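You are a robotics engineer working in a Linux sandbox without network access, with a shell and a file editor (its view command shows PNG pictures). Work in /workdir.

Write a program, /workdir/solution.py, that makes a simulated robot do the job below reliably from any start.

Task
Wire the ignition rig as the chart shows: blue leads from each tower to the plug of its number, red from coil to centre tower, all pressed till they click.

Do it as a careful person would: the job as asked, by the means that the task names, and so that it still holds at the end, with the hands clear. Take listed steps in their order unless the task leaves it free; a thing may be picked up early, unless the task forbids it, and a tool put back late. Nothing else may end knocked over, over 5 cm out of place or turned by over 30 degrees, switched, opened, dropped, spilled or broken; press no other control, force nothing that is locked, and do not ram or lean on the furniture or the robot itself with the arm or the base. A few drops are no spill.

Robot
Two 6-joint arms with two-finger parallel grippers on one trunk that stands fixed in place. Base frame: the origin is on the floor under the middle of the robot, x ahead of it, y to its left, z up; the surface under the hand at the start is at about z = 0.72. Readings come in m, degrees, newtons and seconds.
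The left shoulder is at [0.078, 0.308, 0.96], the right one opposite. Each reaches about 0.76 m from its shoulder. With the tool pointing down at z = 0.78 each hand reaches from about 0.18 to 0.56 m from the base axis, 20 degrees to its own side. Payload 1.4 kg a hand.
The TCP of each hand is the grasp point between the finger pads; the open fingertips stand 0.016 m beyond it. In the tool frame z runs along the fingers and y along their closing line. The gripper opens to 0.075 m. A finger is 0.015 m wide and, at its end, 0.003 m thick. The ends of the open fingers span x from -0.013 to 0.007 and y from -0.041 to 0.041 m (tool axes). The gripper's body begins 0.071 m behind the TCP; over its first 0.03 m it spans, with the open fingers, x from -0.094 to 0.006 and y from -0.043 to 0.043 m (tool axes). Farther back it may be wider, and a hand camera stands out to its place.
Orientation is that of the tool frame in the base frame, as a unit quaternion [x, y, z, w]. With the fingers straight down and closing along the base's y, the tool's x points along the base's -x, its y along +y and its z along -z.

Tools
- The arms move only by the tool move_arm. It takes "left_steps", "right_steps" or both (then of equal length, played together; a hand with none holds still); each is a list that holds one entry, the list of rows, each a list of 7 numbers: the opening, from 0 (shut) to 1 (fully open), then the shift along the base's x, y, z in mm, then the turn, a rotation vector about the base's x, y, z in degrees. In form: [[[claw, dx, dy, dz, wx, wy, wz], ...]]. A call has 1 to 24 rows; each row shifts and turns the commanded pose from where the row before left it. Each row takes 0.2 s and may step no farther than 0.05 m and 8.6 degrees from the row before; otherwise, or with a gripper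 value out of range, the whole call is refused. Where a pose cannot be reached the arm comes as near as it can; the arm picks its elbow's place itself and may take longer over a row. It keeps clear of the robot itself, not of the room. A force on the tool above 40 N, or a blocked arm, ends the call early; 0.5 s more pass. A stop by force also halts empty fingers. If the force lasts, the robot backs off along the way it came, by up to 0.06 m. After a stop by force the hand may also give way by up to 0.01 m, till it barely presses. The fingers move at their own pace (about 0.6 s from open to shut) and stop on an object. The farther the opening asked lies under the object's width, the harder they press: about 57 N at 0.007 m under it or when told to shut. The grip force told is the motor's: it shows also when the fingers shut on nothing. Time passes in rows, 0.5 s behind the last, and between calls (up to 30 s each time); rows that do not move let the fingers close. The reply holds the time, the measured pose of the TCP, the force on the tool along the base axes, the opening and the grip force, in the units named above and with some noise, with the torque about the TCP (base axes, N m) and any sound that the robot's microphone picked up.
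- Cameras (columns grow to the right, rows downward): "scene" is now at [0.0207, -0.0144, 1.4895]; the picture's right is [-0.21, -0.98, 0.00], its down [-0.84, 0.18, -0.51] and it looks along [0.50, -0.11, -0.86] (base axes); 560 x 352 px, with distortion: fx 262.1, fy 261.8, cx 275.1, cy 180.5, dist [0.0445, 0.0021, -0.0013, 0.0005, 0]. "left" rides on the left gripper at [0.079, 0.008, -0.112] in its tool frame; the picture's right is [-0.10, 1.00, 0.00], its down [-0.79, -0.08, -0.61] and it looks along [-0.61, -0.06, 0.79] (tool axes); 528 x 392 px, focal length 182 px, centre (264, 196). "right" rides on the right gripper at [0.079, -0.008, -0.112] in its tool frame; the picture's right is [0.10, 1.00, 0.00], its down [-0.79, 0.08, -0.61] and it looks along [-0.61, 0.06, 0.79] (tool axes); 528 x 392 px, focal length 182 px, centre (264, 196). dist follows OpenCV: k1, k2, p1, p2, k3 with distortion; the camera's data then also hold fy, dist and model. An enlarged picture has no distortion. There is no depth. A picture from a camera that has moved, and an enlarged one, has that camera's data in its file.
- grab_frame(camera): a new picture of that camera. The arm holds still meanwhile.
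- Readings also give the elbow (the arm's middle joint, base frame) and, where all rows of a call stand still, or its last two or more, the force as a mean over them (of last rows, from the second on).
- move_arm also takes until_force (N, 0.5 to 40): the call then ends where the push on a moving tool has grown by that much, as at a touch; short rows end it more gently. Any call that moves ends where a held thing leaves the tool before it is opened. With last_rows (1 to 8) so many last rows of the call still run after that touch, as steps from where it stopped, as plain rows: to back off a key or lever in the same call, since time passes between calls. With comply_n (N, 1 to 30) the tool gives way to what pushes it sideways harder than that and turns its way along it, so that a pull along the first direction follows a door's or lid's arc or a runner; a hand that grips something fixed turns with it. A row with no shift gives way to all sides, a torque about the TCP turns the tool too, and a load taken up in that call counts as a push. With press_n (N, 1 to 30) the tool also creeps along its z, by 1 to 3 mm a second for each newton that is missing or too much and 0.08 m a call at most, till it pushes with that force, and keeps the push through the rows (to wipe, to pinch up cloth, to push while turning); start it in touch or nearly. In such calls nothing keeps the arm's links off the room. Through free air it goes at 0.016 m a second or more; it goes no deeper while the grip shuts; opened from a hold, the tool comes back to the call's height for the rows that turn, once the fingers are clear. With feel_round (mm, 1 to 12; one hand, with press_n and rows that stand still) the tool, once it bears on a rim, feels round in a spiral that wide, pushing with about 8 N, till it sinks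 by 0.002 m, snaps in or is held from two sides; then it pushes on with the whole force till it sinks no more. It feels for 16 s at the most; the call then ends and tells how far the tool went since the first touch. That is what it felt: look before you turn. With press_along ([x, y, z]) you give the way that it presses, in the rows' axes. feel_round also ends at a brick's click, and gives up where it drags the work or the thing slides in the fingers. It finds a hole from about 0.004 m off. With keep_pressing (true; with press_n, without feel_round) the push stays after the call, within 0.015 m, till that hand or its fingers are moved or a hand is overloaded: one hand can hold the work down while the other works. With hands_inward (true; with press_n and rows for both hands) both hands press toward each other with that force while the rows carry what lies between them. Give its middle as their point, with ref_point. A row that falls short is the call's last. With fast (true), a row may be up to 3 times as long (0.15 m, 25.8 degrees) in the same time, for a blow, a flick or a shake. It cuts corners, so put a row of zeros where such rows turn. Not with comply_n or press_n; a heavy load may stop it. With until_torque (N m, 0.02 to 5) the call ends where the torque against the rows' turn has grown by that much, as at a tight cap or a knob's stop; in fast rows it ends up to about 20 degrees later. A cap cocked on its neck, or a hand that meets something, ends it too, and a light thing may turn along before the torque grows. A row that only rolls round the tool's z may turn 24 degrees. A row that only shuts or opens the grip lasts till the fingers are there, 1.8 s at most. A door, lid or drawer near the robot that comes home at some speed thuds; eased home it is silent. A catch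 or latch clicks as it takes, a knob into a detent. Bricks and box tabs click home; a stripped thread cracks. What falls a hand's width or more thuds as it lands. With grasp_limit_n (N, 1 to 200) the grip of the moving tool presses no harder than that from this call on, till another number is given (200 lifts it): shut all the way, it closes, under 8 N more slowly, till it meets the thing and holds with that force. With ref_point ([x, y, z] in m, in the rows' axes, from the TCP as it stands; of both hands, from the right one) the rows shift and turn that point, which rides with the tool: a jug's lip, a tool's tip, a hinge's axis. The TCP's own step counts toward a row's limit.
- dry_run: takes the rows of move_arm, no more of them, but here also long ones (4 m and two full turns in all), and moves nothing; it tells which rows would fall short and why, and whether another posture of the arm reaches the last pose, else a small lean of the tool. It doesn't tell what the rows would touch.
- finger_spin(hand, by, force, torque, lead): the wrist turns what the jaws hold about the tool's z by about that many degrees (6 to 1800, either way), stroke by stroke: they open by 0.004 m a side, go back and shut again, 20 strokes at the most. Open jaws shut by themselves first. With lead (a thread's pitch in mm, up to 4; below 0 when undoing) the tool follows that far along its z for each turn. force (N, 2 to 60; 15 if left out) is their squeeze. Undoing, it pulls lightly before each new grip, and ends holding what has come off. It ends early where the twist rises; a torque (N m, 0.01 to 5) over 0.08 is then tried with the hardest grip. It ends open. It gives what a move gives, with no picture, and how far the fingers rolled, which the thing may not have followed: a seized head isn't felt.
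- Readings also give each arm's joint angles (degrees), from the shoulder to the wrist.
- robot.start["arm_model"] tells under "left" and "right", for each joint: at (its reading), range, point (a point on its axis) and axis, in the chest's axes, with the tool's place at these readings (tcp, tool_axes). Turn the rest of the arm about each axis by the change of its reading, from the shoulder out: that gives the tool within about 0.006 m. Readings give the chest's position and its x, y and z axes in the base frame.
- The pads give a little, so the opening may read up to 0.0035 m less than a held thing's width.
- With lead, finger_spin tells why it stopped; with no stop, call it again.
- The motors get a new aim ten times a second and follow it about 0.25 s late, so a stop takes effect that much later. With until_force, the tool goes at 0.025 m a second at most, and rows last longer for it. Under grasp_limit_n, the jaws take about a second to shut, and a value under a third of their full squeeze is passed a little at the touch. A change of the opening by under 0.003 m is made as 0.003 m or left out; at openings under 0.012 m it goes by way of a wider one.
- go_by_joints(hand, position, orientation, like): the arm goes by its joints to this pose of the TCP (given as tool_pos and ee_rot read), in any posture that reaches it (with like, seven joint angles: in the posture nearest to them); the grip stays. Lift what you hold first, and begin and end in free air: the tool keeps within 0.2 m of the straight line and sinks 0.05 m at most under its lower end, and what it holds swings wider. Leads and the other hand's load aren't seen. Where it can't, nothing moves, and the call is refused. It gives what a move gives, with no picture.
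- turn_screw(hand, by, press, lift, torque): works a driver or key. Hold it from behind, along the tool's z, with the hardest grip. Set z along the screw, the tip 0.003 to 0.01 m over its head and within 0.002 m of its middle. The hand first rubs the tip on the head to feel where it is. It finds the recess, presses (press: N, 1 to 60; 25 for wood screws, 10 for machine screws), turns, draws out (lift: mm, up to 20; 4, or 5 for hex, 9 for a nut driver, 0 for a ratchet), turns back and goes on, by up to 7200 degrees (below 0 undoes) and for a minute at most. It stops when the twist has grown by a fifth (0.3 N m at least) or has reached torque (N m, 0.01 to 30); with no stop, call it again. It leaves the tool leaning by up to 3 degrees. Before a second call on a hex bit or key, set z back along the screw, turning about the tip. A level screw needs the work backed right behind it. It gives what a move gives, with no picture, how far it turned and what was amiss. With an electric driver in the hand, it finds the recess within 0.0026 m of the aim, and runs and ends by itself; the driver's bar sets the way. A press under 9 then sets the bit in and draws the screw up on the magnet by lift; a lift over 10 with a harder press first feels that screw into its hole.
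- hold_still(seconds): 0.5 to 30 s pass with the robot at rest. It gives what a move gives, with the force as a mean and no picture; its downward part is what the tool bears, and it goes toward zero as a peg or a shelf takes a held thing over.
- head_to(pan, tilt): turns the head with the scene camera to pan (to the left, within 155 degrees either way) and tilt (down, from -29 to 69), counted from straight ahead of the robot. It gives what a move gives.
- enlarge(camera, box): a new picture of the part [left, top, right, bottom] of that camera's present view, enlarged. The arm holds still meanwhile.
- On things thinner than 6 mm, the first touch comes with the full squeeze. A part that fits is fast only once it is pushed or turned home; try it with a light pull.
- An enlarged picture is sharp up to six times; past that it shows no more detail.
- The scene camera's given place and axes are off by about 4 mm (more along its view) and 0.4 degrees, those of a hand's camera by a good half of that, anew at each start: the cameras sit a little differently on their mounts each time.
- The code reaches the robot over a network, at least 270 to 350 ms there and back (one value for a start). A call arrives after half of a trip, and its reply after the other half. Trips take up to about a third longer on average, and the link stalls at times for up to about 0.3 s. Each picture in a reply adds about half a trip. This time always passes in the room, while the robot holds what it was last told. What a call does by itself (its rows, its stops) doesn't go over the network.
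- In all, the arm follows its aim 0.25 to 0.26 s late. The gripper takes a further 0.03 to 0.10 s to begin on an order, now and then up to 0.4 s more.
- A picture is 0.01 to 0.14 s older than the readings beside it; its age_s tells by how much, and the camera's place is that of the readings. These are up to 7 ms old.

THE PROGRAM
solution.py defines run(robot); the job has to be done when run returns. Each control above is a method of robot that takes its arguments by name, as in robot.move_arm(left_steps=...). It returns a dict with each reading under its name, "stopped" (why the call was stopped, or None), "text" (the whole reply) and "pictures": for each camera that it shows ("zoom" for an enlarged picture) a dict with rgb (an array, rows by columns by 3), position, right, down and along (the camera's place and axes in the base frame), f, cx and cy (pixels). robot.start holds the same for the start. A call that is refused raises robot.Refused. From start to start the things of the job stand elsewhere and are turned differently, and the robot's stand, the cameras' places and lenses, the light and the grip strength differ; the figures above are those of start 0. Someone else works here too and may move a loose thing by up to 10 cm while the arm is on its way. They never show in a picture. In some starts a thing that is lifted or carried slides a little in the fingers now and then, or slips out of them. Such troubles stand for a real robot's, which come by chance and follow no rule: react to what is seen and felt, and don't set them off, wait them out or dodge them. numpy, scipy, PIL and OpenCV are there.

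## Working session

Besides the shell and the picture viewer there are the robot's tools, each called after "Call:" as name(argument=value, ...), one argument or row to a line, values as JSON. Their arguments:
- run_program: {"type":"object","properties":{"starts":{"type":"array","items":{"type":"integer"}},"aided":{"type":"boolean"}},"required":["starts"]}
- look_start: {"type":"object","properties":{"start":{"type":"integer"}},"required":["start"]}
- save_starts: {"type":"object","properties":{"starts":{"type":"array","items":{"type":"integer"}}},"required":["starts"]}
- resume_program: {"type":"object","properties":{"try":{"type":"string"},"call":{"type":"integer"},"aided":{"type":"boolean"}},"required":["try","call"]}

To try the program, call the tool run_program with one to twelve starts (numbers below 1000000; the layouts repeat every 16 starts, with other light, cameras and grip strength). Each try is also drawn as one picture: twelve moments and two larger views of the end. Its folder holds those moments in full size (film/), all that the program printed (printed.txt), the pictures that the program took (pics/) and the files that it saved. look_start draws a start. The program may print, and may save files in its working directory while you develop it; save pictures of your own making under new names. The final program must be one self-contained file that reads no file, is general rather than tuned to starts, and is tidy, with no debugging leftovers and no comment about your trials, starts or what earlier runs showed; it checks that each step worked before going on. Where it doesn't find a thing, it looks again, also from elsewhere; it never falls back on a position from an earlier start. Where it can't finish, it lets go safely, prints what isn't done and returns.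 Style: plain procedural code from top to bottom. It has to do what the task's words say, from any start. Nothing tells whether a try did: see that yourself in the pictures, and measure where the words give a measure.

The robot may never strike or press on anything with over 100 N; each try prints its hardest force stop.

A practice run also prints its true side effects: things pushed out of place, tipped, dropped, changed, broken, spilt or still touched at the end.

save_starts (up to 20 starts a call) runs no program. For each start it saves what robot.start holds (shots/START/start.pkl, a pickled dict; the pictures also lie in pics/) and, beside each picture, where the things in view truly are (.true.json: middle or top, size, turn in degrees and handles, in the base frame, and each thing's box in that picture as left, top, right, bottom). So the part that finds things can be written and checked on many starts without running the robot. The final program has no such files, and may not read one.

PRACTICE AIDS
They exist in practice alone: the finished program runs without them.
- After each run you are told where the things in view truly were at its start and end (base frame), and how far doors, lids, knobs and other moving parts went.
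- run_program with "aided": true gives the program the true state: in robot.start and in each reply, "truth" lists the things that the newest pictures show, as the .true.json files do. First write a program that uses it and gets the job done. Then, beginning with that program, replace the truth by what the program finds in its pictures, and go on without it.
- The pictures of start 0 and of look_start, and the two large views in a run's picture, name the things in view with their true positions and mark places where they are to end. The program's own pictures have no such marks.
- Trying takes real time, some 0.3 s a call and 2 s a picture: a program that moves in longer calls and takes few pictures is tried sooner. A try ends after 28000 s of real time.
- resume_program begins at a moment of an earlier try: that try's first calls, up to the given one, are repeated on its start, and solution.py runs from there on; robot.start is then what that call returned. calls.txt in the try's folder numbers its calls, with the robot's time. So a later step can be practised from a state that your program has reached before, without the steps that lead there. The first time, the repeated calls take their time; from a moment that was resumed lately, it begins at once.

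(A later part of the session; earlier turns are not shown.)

Call:
run_program(
  starts=[0,1,2,3,4,5,6,7],
)

```text
start 0: the program ran to its end; ended at 1401 s after 1062 calls; force stops 5, the hardest at 45 N; side effects: blue lead a is still touched; blue lead b is still touched; picture: runs/026_start0/film.png
truly, at the start (base frame, m): blue ignition lead middle [0.459, 0.083, 0.751]; black boot middle [0.393, 0.079, 0.731], turned -73.0 degrees; black boot middle [0.549, 0.088, 0.727], turned -96.0 degrees; blue ignition lead middle [0.484, 0.154, 0.73]; black boot middle [0.384, 0.166, 0.728], turned 104.0 degrees; black boot middle [0.573, 0.143, 0.728], turned 17.0 degrees; blue ignition lead middle [0.533, 0.12, 0.747]; black boot middle [0.404, 0.13, 0.738], turned -51.0 degrees; black boot middle [0.674, 0.146, 0.73], turned 87.0 degrees; blue ignition lead middle [0.564, -0.359, 0.736]; black boot middle [0.403, -0.362, 0.728], turned -56.0 degrees; black boot middle [0.687, -0.31, 0.728], turned 87.0 degrees; blue ignition lead middle [0.527, -0.369, 0.736]; black boot middle [0.468, -0.448, 0.729], turned -61.0 degrees; black boot middle [0.587, -0.297, 0.729], turned 138.0 degrees; blue ignition lead middle [0.534, -0.38, 0.732]
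truly, at the end (base frame, m): blue ignition lead middle [0.459, 0.085, 0.749]; black boot middle [0.393, 0.08, 0.73], turned -72.0 degrees; black boot middle [0.549, 0.088, 0.727], turned -96.0 degrees; blue ignition lead middle [0.479, -0.232, 0.845]; black boot middle [0.504, -0.269, 0.88], turned -117.0 degrees; black boot middle [0.464, -0.155, 0.854], turned -112.0 degrees; blue ignition lead middle [0.522, 0.125, 0.749]; black boot middle [0.394, 0.139, 0.735], turned -51.0 degrees; blue ignition lead middle [0.564, -0.359, 0.736]; black boot middle [0.403, -0.362, 0.728], turned -56.0 degrees; black boot middle [0.687, -0.31, 0.728], turned 87.0 degrees; blue ignition lead middle [0.527, -0.369, 0.736]; black boot middle [0.468, -0.448, 0.729], turned -61.0 degrees; black boot middle [0.587, -0.297, 0.729], turned 138.0 degrees; blue ignition lead middle [0.534, -0.38, 0.732]; black boot middle [0.396, -0.427, 0.728], turned 73.0 degrees
plugged 0 time 1401 calls 1062

start 1: the program ran to its end; ended at 1402 s after 895 calls; force stops 0; side effects: blue lead a is still touched; picture: runs/026_start1/film.png
truly, at the start (base frame, m): blue ignition lead middle [0.426, 0.066, 0.738]; black boot middle [0.273, 0.055, 0.746], turned -90.0 degrees; black boot middle [0.579, 0.055, 0.746], turned 90.0 degrees; blue ignition lead middle [0.515, 0.145, 0.74]; black boot middle [0.364, 0.112, 0.728], turned -160.0 degrees; black boot middle [0.633, 0.112, 0.728], turned 65.0 degrees; blue ignition lead middle [0.483, 0.061, 0.731]; black boot middle [0.387, 0.044, 0.729], turned -121.0 degrees; black boot middle [0.53, 0.014, 0.73], turned 45.0 degrees; blue ignition lead middle [0.496, -0.284, 0.725]; black boot middle [0.353, -0.352,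 0.728], turned 9.0 degrees; black boot middle [0.601, -0.253, 0.728], turned -84.0 degrees; blue ignition lead middle [0.427, -0.456, 0.734]; black boot middle [0.309, -0.43, 0.728], turned -61.0 degrees; blue ignition lead middle [0.395, -0.35, 0.729]; black boot middle [0.253, -0.434, 0.728], turned -49.0 degrees
truly, at the end (base frame, m): blue ignition lead middle [0.397, -0.254, 0.811]; black boot middle [0.377, -0.259, 0.793], turned -159.0 degrees; black boot middle [0.337, -0.16, 0.828], turned 170.0 degrees; blue ignition lead middle [0.506, -0.209, 0.8]; black boot middle [0.456, -0.255, 0.792], turned -120.0 degrees; black boot middle [0.418, -0.152, 0.828], turned -79.0 degrees; blue ignition lead middle [0.343, -0.036, 0.841]; black boot middle [0.335, -0.106, 0.834], turned 37.0 degrees; black boot middle [0.369, -0.016, 0.792], turned 130.0 degrees; blue ignition lead middle [0.496, -0.284, 0.725]; black boot middle [0.353, -0.352, 0.728], turned 9.0 degrees; black boot middle [0.601, -0.253, 0.728], turned -84.0 degrees; blue ignition lead middle [0.427, -0.456, 0.734]; black boot middle [0.309, -0.43, 0.728], turned -61.0 degrees; black boot middle [0.503, -0.376, 0.727], turned -62.0 degrees; blue ignition lead middle [0.395, -0.35, 0.729]
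plugged 5 time 1401 calls 895

start 2: the program ran to its end; ended at 1402 s after 1132 calls; force stops 1, the hardest at 43 N; side effects: blue lead b is still touched; picture: runs/026_start2/film.png
truly, at the start (base frame, m): blue ignition lead middle [0.44, 0.124, 0.744]; black boot middle [0.4, 0.114, 0.728], turned -177.0 degrees; black boot middle [0.554, 0.135, 0.728], turned -127.0 degrees; blue ignition lead middle [0.586, 0.158, 0.744]; black boot middle [0.423, 0.156, 0.74], turned -79.0 degrees; black boot middle [0.714, 0.188, 0.729], turned 78.0 degrees; blue ignition lead middle [0.505, 0.244, 0.726]; black boot middle [0.399, 0.197, 0.728], turned 132.0 degrees; black boot middle [0.65, 0.249, 0.728], turned -87.0 degrees; blue ignition lead middle [0.497, -0.323, 0.74]; black boot middle [0.402, -0.3, 0.728], turned 23.0 degrees; blue ignition lead middle [0.399, -0.328, 0.74]; black boot middle [0.342, -0.38, 0.728], turned 135.0 degrees; black boot middle [0.536, -0.32, 0.728], turned 149.0 degrees; blue ignition lead middle [0.391, -0.339, 0.727]; black boot middle [0.273, -0.384, 0.738], turned 112.0 degrees
truly, at the end (base frame, m): blue ignition lead middle [0.514, -0.191, 0.793]; black boot middle [0.467, -0.107, 0.828], turned -127.0 degrees; black boot middle [0.505, -0.206, 0.796], turned -130.0 degrees; blue ignition lead middle [0.586, 0.158, 0.744]; black boot middle [0.423, 0.156, 0.74], turned -79.0 degrees; black boot middle [0.714, 0.188, 0.729], turned 78.0 degrees; blue ignition lead middle [0.505, 0.244, 0.726]; black boot middle [0.399, 0.197, 0.728], turned 132.0 degrees; black boot middle [0.65, 0.249, 0.728], turned -87.0 degrees; blue ignition lead middle [0.497, -0.323, 0.74]; black boot middle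 [0.402, -0.3, 0.728], turned 23.0 degrees; black boot middle [0.553, -0.288, 0.727], turned -62.0 degrees; blue ignition lead middle [0.399, -0.328, 0.74]; black boot middle [0.342, -0.38, 0.728], turned 135.0 degrees; black boot middle [0.536, -0.32, 0.728], turned 149.0 degrees; blue ignition lead middle [0.391, -0.339, 0.727]
plugged 1 time 1402 calls 1132

start 3: the program ran to its end; ended at 1401 s after 1014 calls; force stops 1, the hardest at 45 N; side effects: blue lead a is still touched; blue lead is still touched; picture: runs/026_start3/film.png
truly, at the start (base frame, m): blue ignition lead middle [0.494, 0.113, 0.735]; black boot middle [0.358, 0.077, 0.728], turned -146.0 degrees; black boot middle [0.63, 0.076, 0.74], turned 24.0 degrees; blue ignition lead middle [0.407, 0.159, 0.735]; black boot middle [0.32, 0.146, 0.728], turned 58.0 degrees; black boot middle [0.507, 0.142, 0.728], turned 76.0 degrees; blue ignition lead middle [0.624, 0.065, 0.733]; black boot middle [0.586, -0.01, 0.727], turned 163.0 degrees; black boot middle [0.687, 0.193, 0.728], turned -89.0 degrees; blue ignition lead middle [0.452, -0.287, 0.727]; black boot middle [0.374, -0.286, 0.74], turned 90.0 degrees; black boot middle [0.546, -0.244, 0.729], turned -26.0 degrees; blue ignition lead middle [0.375, -0.345, 0.742]; black boot middle [0.312, -0.446, 0.729], turned 169.0 degrees; black boot middle [0.5, -0.321, 0.728], turned 164.0 degrees; blue ignition lead middle [0.302, -0.437, 0.733]
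truly, at the end (base frame, m): blue ignition lead middle [0.494, 0.114, 0.735]; black boot middle [0.358, 0.077, 0.728], turned 131.0 degrees; black boot middle [0.631, 0.08, 0.74], turned 26.0 degrees; blue ignition lead middle [0.407, 0.159, 0.735]; black boot middle [0.32, 0.146, 0.728], turned 58.0 degrees; black boot middle [0.507, 0.142, 0.728], turned 76.0 degrees; blue ignition lead middle [0.424, -0.176, 0.829]; black boot middle [0.337, -0.157, 0.851], turned -143.0 degrees; black boot middle [0.381, -0.248, 0.792], turned -52.0 degrees; blue ignition lead middle [0.452, -0.291, 0.728]; black boot middle [0.374, -0.29, 0.739], turned 92.0 degrees; black boot middle [0.546, -0.243, 0.729], turned 30.0 degrees; blue ignition lead middle [0.503, -0.188, 0.801]; black boot middle [0.457, -0.254, 0.792], turned -104.0 degrees; black boot middle [0.418, -0.152, 0.828], turned -81.0 degrees; blue ignition lead middle [0.302, -0.436, 0.725]
plugged 3 time 1400 calls 1014

start 4: the program ran to its end; ended at 1401 s after 845 calls; force stops 6, the hardest at 40 N; side effects: blue lead is still touched; picture: runs/026_start4/film.png
truly, at the start (base frame, m): blue ignition lead middle [0.286, 0.362, 0.736]; black boot middle [0.238, 0.328, 0.728], turned 99.0 degrees; black boot middle [0.324, 0.452, 0.728], turned -143.0 degrees; blue ignition lead middle [0.456, 0.395, 0.752]; black boot middle [0.347, 0.394, 0.728], turned 42.0 degrees; black boot middle [0.442, 0.382, 0.732], turned 32.0 degrees; blue ignition lead middle [0.256, 0.479, 0.727]; black boot middle [0.19, 0.334, 0.73], turned -44.0 degrees; black boot middle [0.316, 0.621, 0.735], turned -23.0 degrees; blue ignition lead middle [0.613, 0.167, 0.725]; black boot middle [0.53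, 0.028, 0.729], turned 121.0 degrees; black boot middle [0.65, 0.277, 0.728], turned -23.0 degrees; blue ignition lead middle [0.581, 0.093, 0.726]; black boot middle [0.551, -0.015, 0.728], turned -169.0 degrees; black boot middle [0.617, 0.225, 0.729], turned -120.0 degrees; blue ignition lead middle [0.675, 0.017, 0.718]
truly, at the end (base frame, m): blue ignition lead middle [0.19, 0.334, 0.743]; black boot middle [0.217, 0.297, 0.728], turned 179.0 degrees; black boot middle [0.182, 0.43, 0.74], turned -110.0 degrees; blue ignition lead middle [0.478, 0.071, 1.202]; black boot middle [0.504, 0.036, 1.111], turned 73.0 degrees; black boot middle [0.49, 0.077, 1.183], turned -153.0 degrees; blue ignition lead middle [0.256, 0.479, 0.729]; black boot middle [0.191, 0.334, 0.729], turned -44.0 degrees; black boot middle [0.318, 0.62, 0.736], turned -23.0 degrees; blue ignition lead middle [0.613, 0.167, 0.725]; black boot middle [0.53, 0.028, 0.729], turned 121.0 degrees; black boot middle [0.65, 0.277, 0.728], turned -23.0 degrees; blue ignition lead middle [0.581, 0.093, 0.726]; black boot middle [0.551, -0.015, 0.728], turned -169.0 degrees; black boot middle [0.617, 0.225, 0.729], turned -120.0 degrees; blue ignition lead middle [0.675, 0.017, 0.718]
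plugged 0 time 1400 calls 845

start 5: the program ran to its end; ended at 1405 s after 992 calls; force stops 4, the hardest at 44 N; side effects: none; picture: runs/026_start5/film.png
truly, at the start (base frame, m): blue ignition lead middle [0.487, 0.116, 0.731]; black boot middle [0.4, 0.11, 0.731], turned -59.0 degrees; black boot middle [0.563, 0.138, 0.727], turned -66.0 degrees; blue ignition lead middle [0.442, 0.215, 0.738]; black boot middle [0.399, 0.155, 0.728], turned 167.0 degrees; black boot middle [0.55, 0.188, 0.728], turned 103.0 degrees; blue ignition lead middle [0.552, 0.24, 0.724]; black boot middle [0.384, 0.237, 0.728], turned -38.0 degrees; black boot middle [0.686, 0.276, 0.727], turned -101.0 degrees; blue ignition lead middle [0.601, -0.274, 0.725]; black boot middle [0.592, -0.146, 0.728], turned -18.0 degrees; black boot middle [0.612, -0.396, 0.728], turned 173.0 degrees; blue ignition lead middle [0.485, -0.301, 0.731]; black boot middle [0.39, -0.261, 0.73], turned 135.0 degrees; black boot middle [0.632, -0.307, 0.746], turned 92.0 degrees; blue ignition lead middle [0.454, -0.296, 0.731]
truly, at the end (base frame, m): blue ignition lead middle [0.487, 0.116, 0.731]; black boot middle [0.4, 0.11, 0.731], turned -59.0 degrees; black boot middle [0.563, 0.138, 0.727], turned -66.0 degrees; blue ignition lead middle [0.442, 0.215, 0.738]; black boot middle [0.399, 0.155, 0.728], turned 167.0 degrees; black boot middle [0.55, 0.188, 0.728], turned 103.0 degrees; blue ignition lead middle [0.552, 0.24, 0.724]; black boot middle [0.384, 0.237, 0.728], turned -38.0 degrees; black boot middle [0.686, 0.276, 0.727], turned -101.0 degrees; blue ignition lead middle [0.601, -0.274, 0.725]; black boot middle [0.593, -0.147, 0.728], turned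 -17.0 degrees; black boot middle [0.612, -0.396, 0.728], turned 174.0 degrees; blue ignition lead middle [0.363, -0.237, 0.755]; black boot middle [0.462, -0.197, 0.774], turned 94.0 degrees; black boot middle [0.217, -0.263, 0.716], turned 109.0 degrees; blue ignition lead middle [0.516, -0.164, 0.806]
plugged 2 time 1405 calls 992

start 6: the program ran to its end; ended at 1406 s after 923 calls; force stops 0; side effects: blue lead a is still touched; blue lead b is still touched; blue lead is still touched; picture: runs/026_start6/film.png
truly, at the start (base frame, m): blue ignition lead middle [0.558, 0.054, 0.73]; black boot middle [0.455, 0.026, 0.728], turned 131.0 degrees; black boot middle [0.602, 0.051, 0.728], turned 89.0 degrees; blue ignition lead middle [0.64, 0.103, 0.739]; black boot middle [0.486, 0.076, 0.732], turned -65.0 degrees; black boot middle [0.758, 0.175, 0.73], turned 123.0 degrees; blue ignition lead middle [0.585, 0.104, 0.735]; black boot middle [0.451, 0.101, 0.728], turned 90.0 degrees; black boot middle [0.728, 0.09, 0.729], turned 14.0 degrees; blue ignition lead middle [0.539, -0.439, 0.742]; black boot middle [0.484, -0.443, 0.727], turned -142.0 degrees; black boot middle [0.604, -0.384, 0.727], turned -38.0 degrees; blue ignition lead middle [0.626, -0.376, 0.739]; black boot middle [0.466, -0.393, 0.728], turned -28.0 degrees; black boot middle [0.734, -0.384, 0.728], turned 56.0 degrees; blue ignition lead middle [0.649, -0.441, 0.732]
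truly, at the end (base frame, m): blue ignition lead middle [0.539, -0.223, 0.78]; black boot middle [0.55, -0.296, 0.793], turned 1.0 degrees; black boot middle [0.518, -0.203, 0.828], turned -90.0 degrees; blue ignition lead middle [0.636, -0.023, 0.729]; black boot middle [0.486, 0.009, 0.74], turned 77.0 degrees; black boot middle [0.725, -0.117, 0.731], turned 41.0 degrees; blue ignition lead middle [0.3, 0.027, 1.415]; black boot middle [0.384, 0.012, 1.371], turned -55.0 degrees; blue ignition lead middle [0.539, -0.439, 0.742]; black boot middle [0.484, -0.443, 0.728], turned -142.0 degrees; black boot middle [0.605, -0.384, 0.727], turned -39.0 degrees; blue ignition lead middle [0.356, 0.019, 0.72]; black boot middle [0.505, 0.059, 0.728], turned 173.0 degrees; black boot middle [0.279, 0.014, 0.658], turned 159.0 degrees; blue ignition lead middle [0.649, -0.441, 0.732]; black boot middle [0.578, -0.411, 0.728], turned 11.0 degrees
plugged 2 time 1405 calls 923

start 7: the program ran to its end; ended at 1402 s after 923 calls; force stops 1, the hardest at 40 N; side effects: blue lead a is still touched; blue lead is still touched; picture: runs/026_start7/film.png
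truly, at the start (base frame, m): blue ignition lead middle [0.576, 0.05, 0.737]; black boot middle [0.46, 0.062, 0.728], turned 83.0 degrees; black boot middle [0.615, 0.093, 0.727], turned -31.0 degrees; blue ignition lead middle [0.625, 0.091, 0.736]; black boot middle [0.462, 0.102, 0.728], turned -63.0 degrees; black boot middle [0.736, 0.104, 0.73], turned 161.0 degrees; blue ignition lead middle [0.614, 0.15, 0.744]; black boot middle [0.453, 0.158, 0.74], turned -82.0 degrees; black boot middle [0.724, 0.173, 0.73], turned 100.0 degrees; blue ignition lead middle [0.56, -0.311, 0.725]; black boot middle [0.441, -0.352, 0.728], turned 100.0 degrees; black boot middle [0.702, -0.269, 0.728], turned -129.0 degrees; blue ignition lead middle [0.441, -0.382, 0.748]; black boot middle [0.293, -0.322, 0.72], turned 121.0 degrees; black boot middle [0.549, -0.442, 0.737], turned 114.0 degrees; blue ignition lead middle [0.616, -0.386, 0.736]
truly, at the end (base frame, m): blue ignition lead middle [0.576, 0.049, 0.737]; black boot middle [0.46, 0.062, 0.729], turned 82.0 degrees; black boot middle [0.616, 0.093, 0.728], turned -31.0 degrees; blue ignition lead middle [0.511, -0.24, 0.901]; black boot middle [0.497, -0.311, 0.9], turned -75.0 degrees; black boot middle [0.442, -0.158, 0.832], turned -144.0 degrees; blue ignition lead middle [0.558, -0.259, 0.801]; black boot middle [0.513, -0.16, 0.828], turned -170.0 degrees; black boot middle [0.549, -0.259, 0.792], turned 170.0 degrees; blue ignition lead middle [0.56, -0.311, 0.725]; black boot middle [0.441, -0.352, 0.728], turned 100.0 degrees; black boot middle [0.702, -0.269, 0.728], turned -129.0 degrees; blue ignition lead middle [0.441, -0.382, 0.748]; black boot middle [0.293, -0.322, 0.72], turned 121.0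 degrees; black boot middle [0.549, -0.442, 0.737], turned 114.0 degrees; blue ignition lead middle [0.616, -0.386, 0.736]
plugged 2 time 1402 calls 923
```

```bash
cd /workdir; ls; wc -l src/*.py; ls runs | tail -20
```

```text
ba0.py
ba1.pkl
ba1.py
ba2.pkl
ba2.py
ba3.py
ba4.py
col0.py
dev.py
lg.sh
lib.py
mk.sh
mont.py
ortho.py
pics
rig0.npy
runs
shots
solution.py
src
src_020
src_023
start0
t1.py
t10.py
t11.py
t12.py
t13.py
t14.py
t15.py
t16.py
t17.py
t18.py
t19.py
t2.py
t20.py
t21.py
t22.py
t23.py
t24.py
t25.py
t26.py
t27.py
t28.py
t29.py
t3.py
t30.py
t31.py
t32.py
t33.py
t34.py
t35.py
t36.py
t37.py
t38.py
t39.py
t4.py
t40.py
t41.py
t42.py
t43.py
t44.py
t45.py
t46.py
t5.py
t6.pkl
t6.py
t7.py
t8.py
t9.py
tip0.py
v
    80 src/base.py
    56 src/dev_tail.py
    15 src/e1.py
    19 src/e10.py
    33 src/e11.py
    11 src/e12.py
    21 src/e13.py
     1 src/e14.py
    28 src/e15.py
    31 src/e2.py
    22 src/e3.py
    35 src/e4.py
    33 src/e5.py
    15 src/e6.py
    22 src/e7.py
    51 src/e8.py
    39 src/e9.py
   274 src/p1_head.py
   298 src/p2_cam.py
   241 src/p3_move.py
   219 src/p4_see.py
   215 src/p5_trace.py
   131 src/p6_pick.py
   137 src/p7_plan.py
   322 src/p8_air.py
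   293 src/p9_seat.py
   148 src/p9_wire.py
  2790 total
019_start7
020_start0
020_start1
020_start3
020_start4
020_start6
020_start8
021_start1
022_start8
023_start1
024_start1
025_start1
026_start0
026_start1
026_start2
026_start3
026_start4
026_start5
026_start6
026_start7
```

```bash
cd /workdir; cat lg.sh; ./lg.sh 026 0 | cut -c1-220 | head -150
```

```text
#!/bin/bash
D='   boot |checkpoint|   follow|   grip|heard|first touch'
grep -v -E "${3:-$D}" /workdir/runs/$1_start$2/log.txt | sed -E 's/ cpu[0-9]*\]/]/; s/ +/ /g; s/np.float64\(([^)]*)\)/\1/g; s/stopped in row [0-9]+ \([a-z]+ hand\)//; s/; the commanded pose.*//' | tr -d "'" | cut -c1-130
[52 142s] set up [True, True] [ 0.4203 -0.1323 -0.0031 0.0076] [0.284 0.002 0.072 0.23 ]
[52 142s] JOB (tower 1, plug 1)
[62 157s] options [1.9, 0.1, 2.5]
[70 173s] pick [0.0499 0.2499 0.7249] left
[81 198s] scan [(0.6, 234)] 
[81 198s] take cost 6.9 True [40. 20.]
[90 228s] scan [(0.74, 240)] 
[90 228s] take cost 0.1 False [-10. 20.]
[107 258s] closed 0.0104
[109 258s] plan cost 0.6
[112 266s] take None
[120 284s] scan [(0.8, 300)] 
[120 284s] take cost 5.2 False [-20. 30.]
[144 325s] closed 0.009
[147 325s] plan cost 0.7
[147 325s] take None
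[147 325s] waits {left: 0.2, right: 0.2}
[147 325s] seat left tower 1 {left: -20.0, right: -30.0} cost 0.7 [ 23. -31. -10.]
[147 325s] way 272 0.003
[152 342s] hover [ 0.3 -0.9 0.4] [-11. 10. -2.]
[153 342s] pin [ 2.5 4.4 24.1] 0.7 0.76 [-0.1 0.1 -0.2]
[155 344s] pin [ 0.6 -0.1 15.3] 0.69 0.73 [-0. -0. -0.]
[157 346s] pin [0.3 0.1 5.4] 0.67 0.71 [-0. 0.1 -0.1]
[159 347s] pin [-2.6 3. -3.7] 0.44 0.77 [ 0. 0. -0.]
[161 349s] pin [-0.8 0. 2.9] 0.61 0.7 [ 0. -0. 0.]
[163 352s] pin [-0.6 -0.4 2. ] 0.6 0.71 [ 0.1 0.1 -0. ]
[163 352s] sunk -1.8 [-1. -0.2 0.3] [-10. 10. -0.]
[166 354s] pin [-0.7 0.4 2.4] 0.61 0.63 [0.1 0.2 0. ]
[168 357s] pin [ 2.7 -2.9 2.8] 0.67 0.65 [-0.1 -0. -0.1]
[168 357s] sunk -6.0 [ 1.4 -2.3 0.5] [-9. 10. 0.]
[171 360s] pin [ 3.4 -2.6 2.6] 0.67 0.61 [0.1 0.2 0. ]
[173 361s] pin [ 0.7 -0.1 6.9] 0.68 0.6 [ 0. -0.1 0.1]
[175 363s] pin [-0. 0.5 5.7] 0.65 0.6 [ 0. -0.1 0.1]
[177 365s] pin [ 1.4 -0.6 5.9] 0.67 0.62 [ 0.1 0.1 -0. ]
[179 366s] pin [ 3.2 -3.1 7.5] 0.69 0.62 [-0.2 0. -0.2]
[181 368s] pin [-3.7 2.9 -4.5] 0.4 0.62 [-0.2 -0.1 -0.1]
[183 370s] pin [ 2.4 -3.1 17.2] 0.7 0.62 [ 0.1 -0.1 0.1]
[185 372s] pin [ 0.6 -1.5 7.7] 0.67 0.59 [ 0. -0.1 0.1]
[187 374s] pin [-0.4 -0.1 3.7] 0.61 0.62 [0.2 0.2 0.1]
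[189 376s] pin [-0.1 0.6 -9.5] 0.25 0.37 [ 1.3 -0.7 1.6]
[189 376s] sunk 6.1 [-3.5 3.1 -8.1] [ 3. -3. 2.]
[190 378s] push 6 [-5.5 5.5 -9.4] [-1. 1. 2.]
[191 380s] push 11 [ -6.4 7.6 -13.4] [ 1. -0. 13.]
[192 383s] push 15 [ -8.5 7.6 -15.9] [-4. 4. 18.]
[193 387s] push 19 [ -9.6 9.7 -19.5] [-2. 4. 22.]
[194 389s] eased False [-10.9 4. -20.8] [-5. 6. 6.]
[196 393s] press tower 1 0.7
[200 396s] top [0.12 0.21] [-1.9 8.1 13.1]
[203 399s] top [0.06 0.19] [2.2 3.1 4.5]
[206 401s] top [0.1 0.2] [-4.4 6.3 6.5]
[209 403s] top [0.12 0.23] [-1. 4.5 3.9]
[212 405s] top [0.13 0.26] [-2.6 5.6 4.8]
[215 408s] top [0.13 0.28] [-2.2 6.1 5. ]
[218 410s] top [0.11 0.3 ] [-1.8 5.5 4.3]
[221 412s] top [0.07 0.23] [5.6 1.8 4.9]
[223 416s] press tower 1 0.7
[227 419s] top [0.09 0.18] [-1.6 8.3 13.7]
[230 421s] top [0.02 0.19] [ 6.5 -1.2 11.1]
[233 424s] top [0.1 0.17] [3.3 1.8 0.2]
[236 426s] top [0.1 0.17] [2. 3.3 4.2]
[239 428s] top [0.08 0.16] [-1.3 5.4 5.6]
[242 430s] top [-0.05 0.19] [ 5.6 -0.2 11.3]
[245 433s] top [0.11 0.13] [ 4.9 0.4 -1.4]
[248 435s] top [0.07 0.14] [-2. 4.8 4.2]
[250 439s] press tower 1 0.6
[254 442s] top [0.07 0.16] [-2.1 6.9 8.3]
[257 444s] top [0.06 0.2 ] [ 5.2 -1.1 11.9]
[260 446s] top [0.12 0.27] [3. 2.2 5.4]
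[263 448s] top [0.09 0.07] [3.9 1.1 3.1]
[266 450s] top [0.08 0.07] [ 2. 0.6 -0.4]
[269 453s] top [0.08 0.24] [1.6 1.9 5.2]
[272 455s] top [0.1 0.23] [1.3 2.2 5.8]
[275 457s] top [0.11 0.26] [-0.2 3.6 8.1]
[278 462s] push 6 [ 3.2 4. -5. ] [ 6. -4. 8.]
[279 464s] push 11 [ -5.4 17.5 -22.2] [ 4. -5. 8.]
[281 468s] seat failed
[282 472s] STOP : the force on the tool passed its limit at 40 N (the readings are fro
[283 474s] STOP : the force on the tool passed its limit at 42 N (the readings are fro
[293 496s] scan [] 
[293 496s] take cost inf
[302 525s] scan [(0.64, 258)] 
[302 525s] take cost 5.7 False [50. 0.]
[318 554s] scan [(0.85, 282)] 
[318 554s] take cost 1.3 False [30. 30.]
[337 582s] closed 0.0108
[340 582s] plan cost 4.1
[340 582s] take None
[340 582s] waits {left: 0.3, right: 0.2}
[340 582s] seat left tower 1 {left: 10.0, right: -40.0} cost 4.1 [ 26. -30. -8.]
[344 592s] hover [0.5 0.1 0.1] [-5. 6. 1.]
[345 592s] pin [ 1. 1.6 22.3] 0.71 0.83 [0.2 0.1 0.2]
[347 594s] pin [ 1. 1.2 13.7] 0.69 0.8 [-0. 0.1 -0. ]
[349 596s] pin [2.2 0. 6.7] 0.69 0.79 [-0. 0.1 -0. ]
[351 598s] pin [ 0.7 -0.1 2.8] 0.6 0.76 [0.4 0.2 0.5]
[353 600s] pin [-1.3 -0.2 -1.2] 0.52 0.58 [ 1. -0.3 1.3]
[353 600s] sunk 2.1 [-1.3 0.1 -3.3] [0. 1. 5.]
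[355 602s] pin [-0.8 -0.2 -2.4] 0.5 0.54 [ 1.6 -0.2 2.1]
[355 602s] sunk 3.1 [-1.2 -0. -4.5] [-2. 3. 10.]
[358 604s] pin [-2.5 -0.2 -1.1] 0.5 0.52 [ 1.5 -0.2 2. ]
[360 606s] pin [-1.6 -1.1 3. ] 0.58 0.74 [0.2 0.1 0.2]
[362 608s] pin [-2. -0.5 2.6] 0.59 0.72 [0.1 0.1 0.2]
[364 609s] pin [ 0.1 -0.6 3.8] 0.63 0.75 [-0.5 0.1 -0.6]
[366 612s] pin [-0.8 0.3 2. ] 0.6 0.64 [-0.5 0.1 -0.7]
[366 612s] sunk -1.4 [-0.2 0.3 -0.4] [-10. 12. 1.]
[369 614s] pin [ 3.2 -0.5 2.1] 0.66 0.69 [-0.2 0.2 -0.3]
[371 616s] pin [0.3 2.6 3. ] 0.62 0.76 [-0.2 0.2 -0.2]
[373 618s] pin [ 2.6 -0.6 9.5] 0.7 0.75 [ 0.1 -0.2 0.1]
[375 619s] pin [-0.5 1.5 3.8] 0.63 0.77 [-0.1 0.2 -0.1]
[377 621s] pin [0.5 0.3 3.9] 0.65 0.75 [-0.1 -0. -0.1]
[379 623s] pin [ 0.1 -0.5 -3.7] 0.5 0.48 [ 1.6 -0.4 2.1]
[379 623s] sunk 3.6 [-0.6 -0.4 -3.8] [-8. 12. 2.]
[381 625s] pin [ 0. -0.6 -3.6] 0.51 0.47 [ 1.6 -0.2 2. ]
[381 625s] sunk 3.6 [-0.3 -0.1 -5.1] [-10. 12. 6.]
[384 628s] pin [-2.7 -0.1 2. ] 0.58 0.65 [1. 0.2 1.3]
[386 629s] pin [-0.1 -3. 6.4] 0.69 0.8 [-0.9 0.1 -1.3]
[388 631s] pin [-2.3 -0.4 -1.3] 0.51 0.57 [ 1.6 -0.2 2.1]
[390 632s] pin [-0.4 0.1 3.3] 0.58 0.65 [0.6 0.1 0.8]
[392 635s] pin [ 3. -1.7 3.9] 0.67 0.72 [-0.5 0.1 -0.6]
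[392 635s] sunk -6.2 [ 2.4 -1.4 2.1] [-2. 2. 1.]
[395 638s] pin [4.1 0.6 2.5] 0.67 0.68 [-0.6 0.4 -0.8]
[397 639s] pin [2.7 1.6 7.1] 0.69 0.74 [-0.1 -0. -0.1]
[399 641s] pin [-3.7 2.6 1.5] 0.51 0.74 [0.1 0.3 0.1]
[401 643s] pin [ 0.8 -2.4 10.5] 0.69 0.74 [-0.1 -0.1 -0.1]
[403 645s] pin [-1.1 0.3 4.7] 0.64 0.72 [-0.1 0.2 -0.1]
[405 647s] pin [ 0.8 -0.7 -3.8] 0.51 0.55 [ 1.6 -0.1 2. ]
[405 647s] sunk 3.2 [ 0.1 -1. -4.4] [-6. 6. 2.]
[407 649s] pin [ 0.6 -0.8 -3.6] 0.51 0.48 [ 1.5 -0.1 1.9]
[407 649s] sunk 3.2 [-0.2 -1. -5.4] [-4. 4. 7.]
[410 652s] pin [-2.2 0. 2.8] 0.59 0.61 [0.6 0.3 0.8]
[412 653s] pin [-2.1 -0.2 3.2] 0.59 0.62 [-0.2 0.1 -0.3]
[417 659s] hover [ 0.2 -0.1 0.1] [-3. 3. -2.]
[418 659s] pin [ 0.4 1.2 23.1] 0.7 0.89 [0.3 0. 0.4]
[420 661s] pin [ 1.4 0.1 19.8] 0.7 0.88 [-0. 0.1 -0. ]
[422 663s] pin [ 1.6 -1.6 12.6] 0.7 0.85 [-0. 0.1 -0. ]
[424 665s] pin [ 0.6 -0.4 4.4] 0.66 0.86 [-0.1 0.1 -0.2]
[426 667s] pin [-1.1 0.7 -0.1] 0.57 0.65 [ 0. 0.1 -0. ]
[426 667s] sunk 1.0 [-1. 0.6 -2.1] [-11. 13. 8.]
[429 670s] pin [-0.6 0.4 -0.6] 0.57 0.7 [-0.1 0.2 -0.3]
[431 672s] pin [-0.5 0.3 -0.5] 0.56 0.72 [-0.1 0.2 -0.1]
[431 672s] sunk 0.9 [-0.7 0.3 -2.2] [-2. 4. 2.]
[434 675s] pin [ 1.4 -0.2 1.4] 0.56 0.69 [0.7 0.3 0.9]
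[436 676s] pin [0.2 0.2 3.4] 0.63 0.8 [-0.6 0.1 -0.9]
[438 679s] pin [-1.2 1.2 0.6] 0.57 0.72 [0.3 0.2 0.3]
[438 679s] sunk 0.4 [-1.3 1.2 -1.5] [-1. 1. 2.]
[441 682s] pin [1. 0.6 2.8] 0.63 0.77 [-0. 0.2 -0.1]
[443 683s] pin [-0.8 0.1 3.5] 0.62 0.76 [0. 0. 0.]
[445 685s] pin [-1.5 0.2 1.5] 0.58 0.73 [0.1 0.1 0.1]
[445 685s] sunk -0.4 [-0.8 0.4 -1. ] [-1. 1. 2.]
[448 688s] pin [1.7 0.1 3.5] 0.66 0.72 [0.1 0.2 0.1]
[450 690s] pin [0.7 1. 2.7] 0.61 0.69 [0.1 0. 0.1]
```

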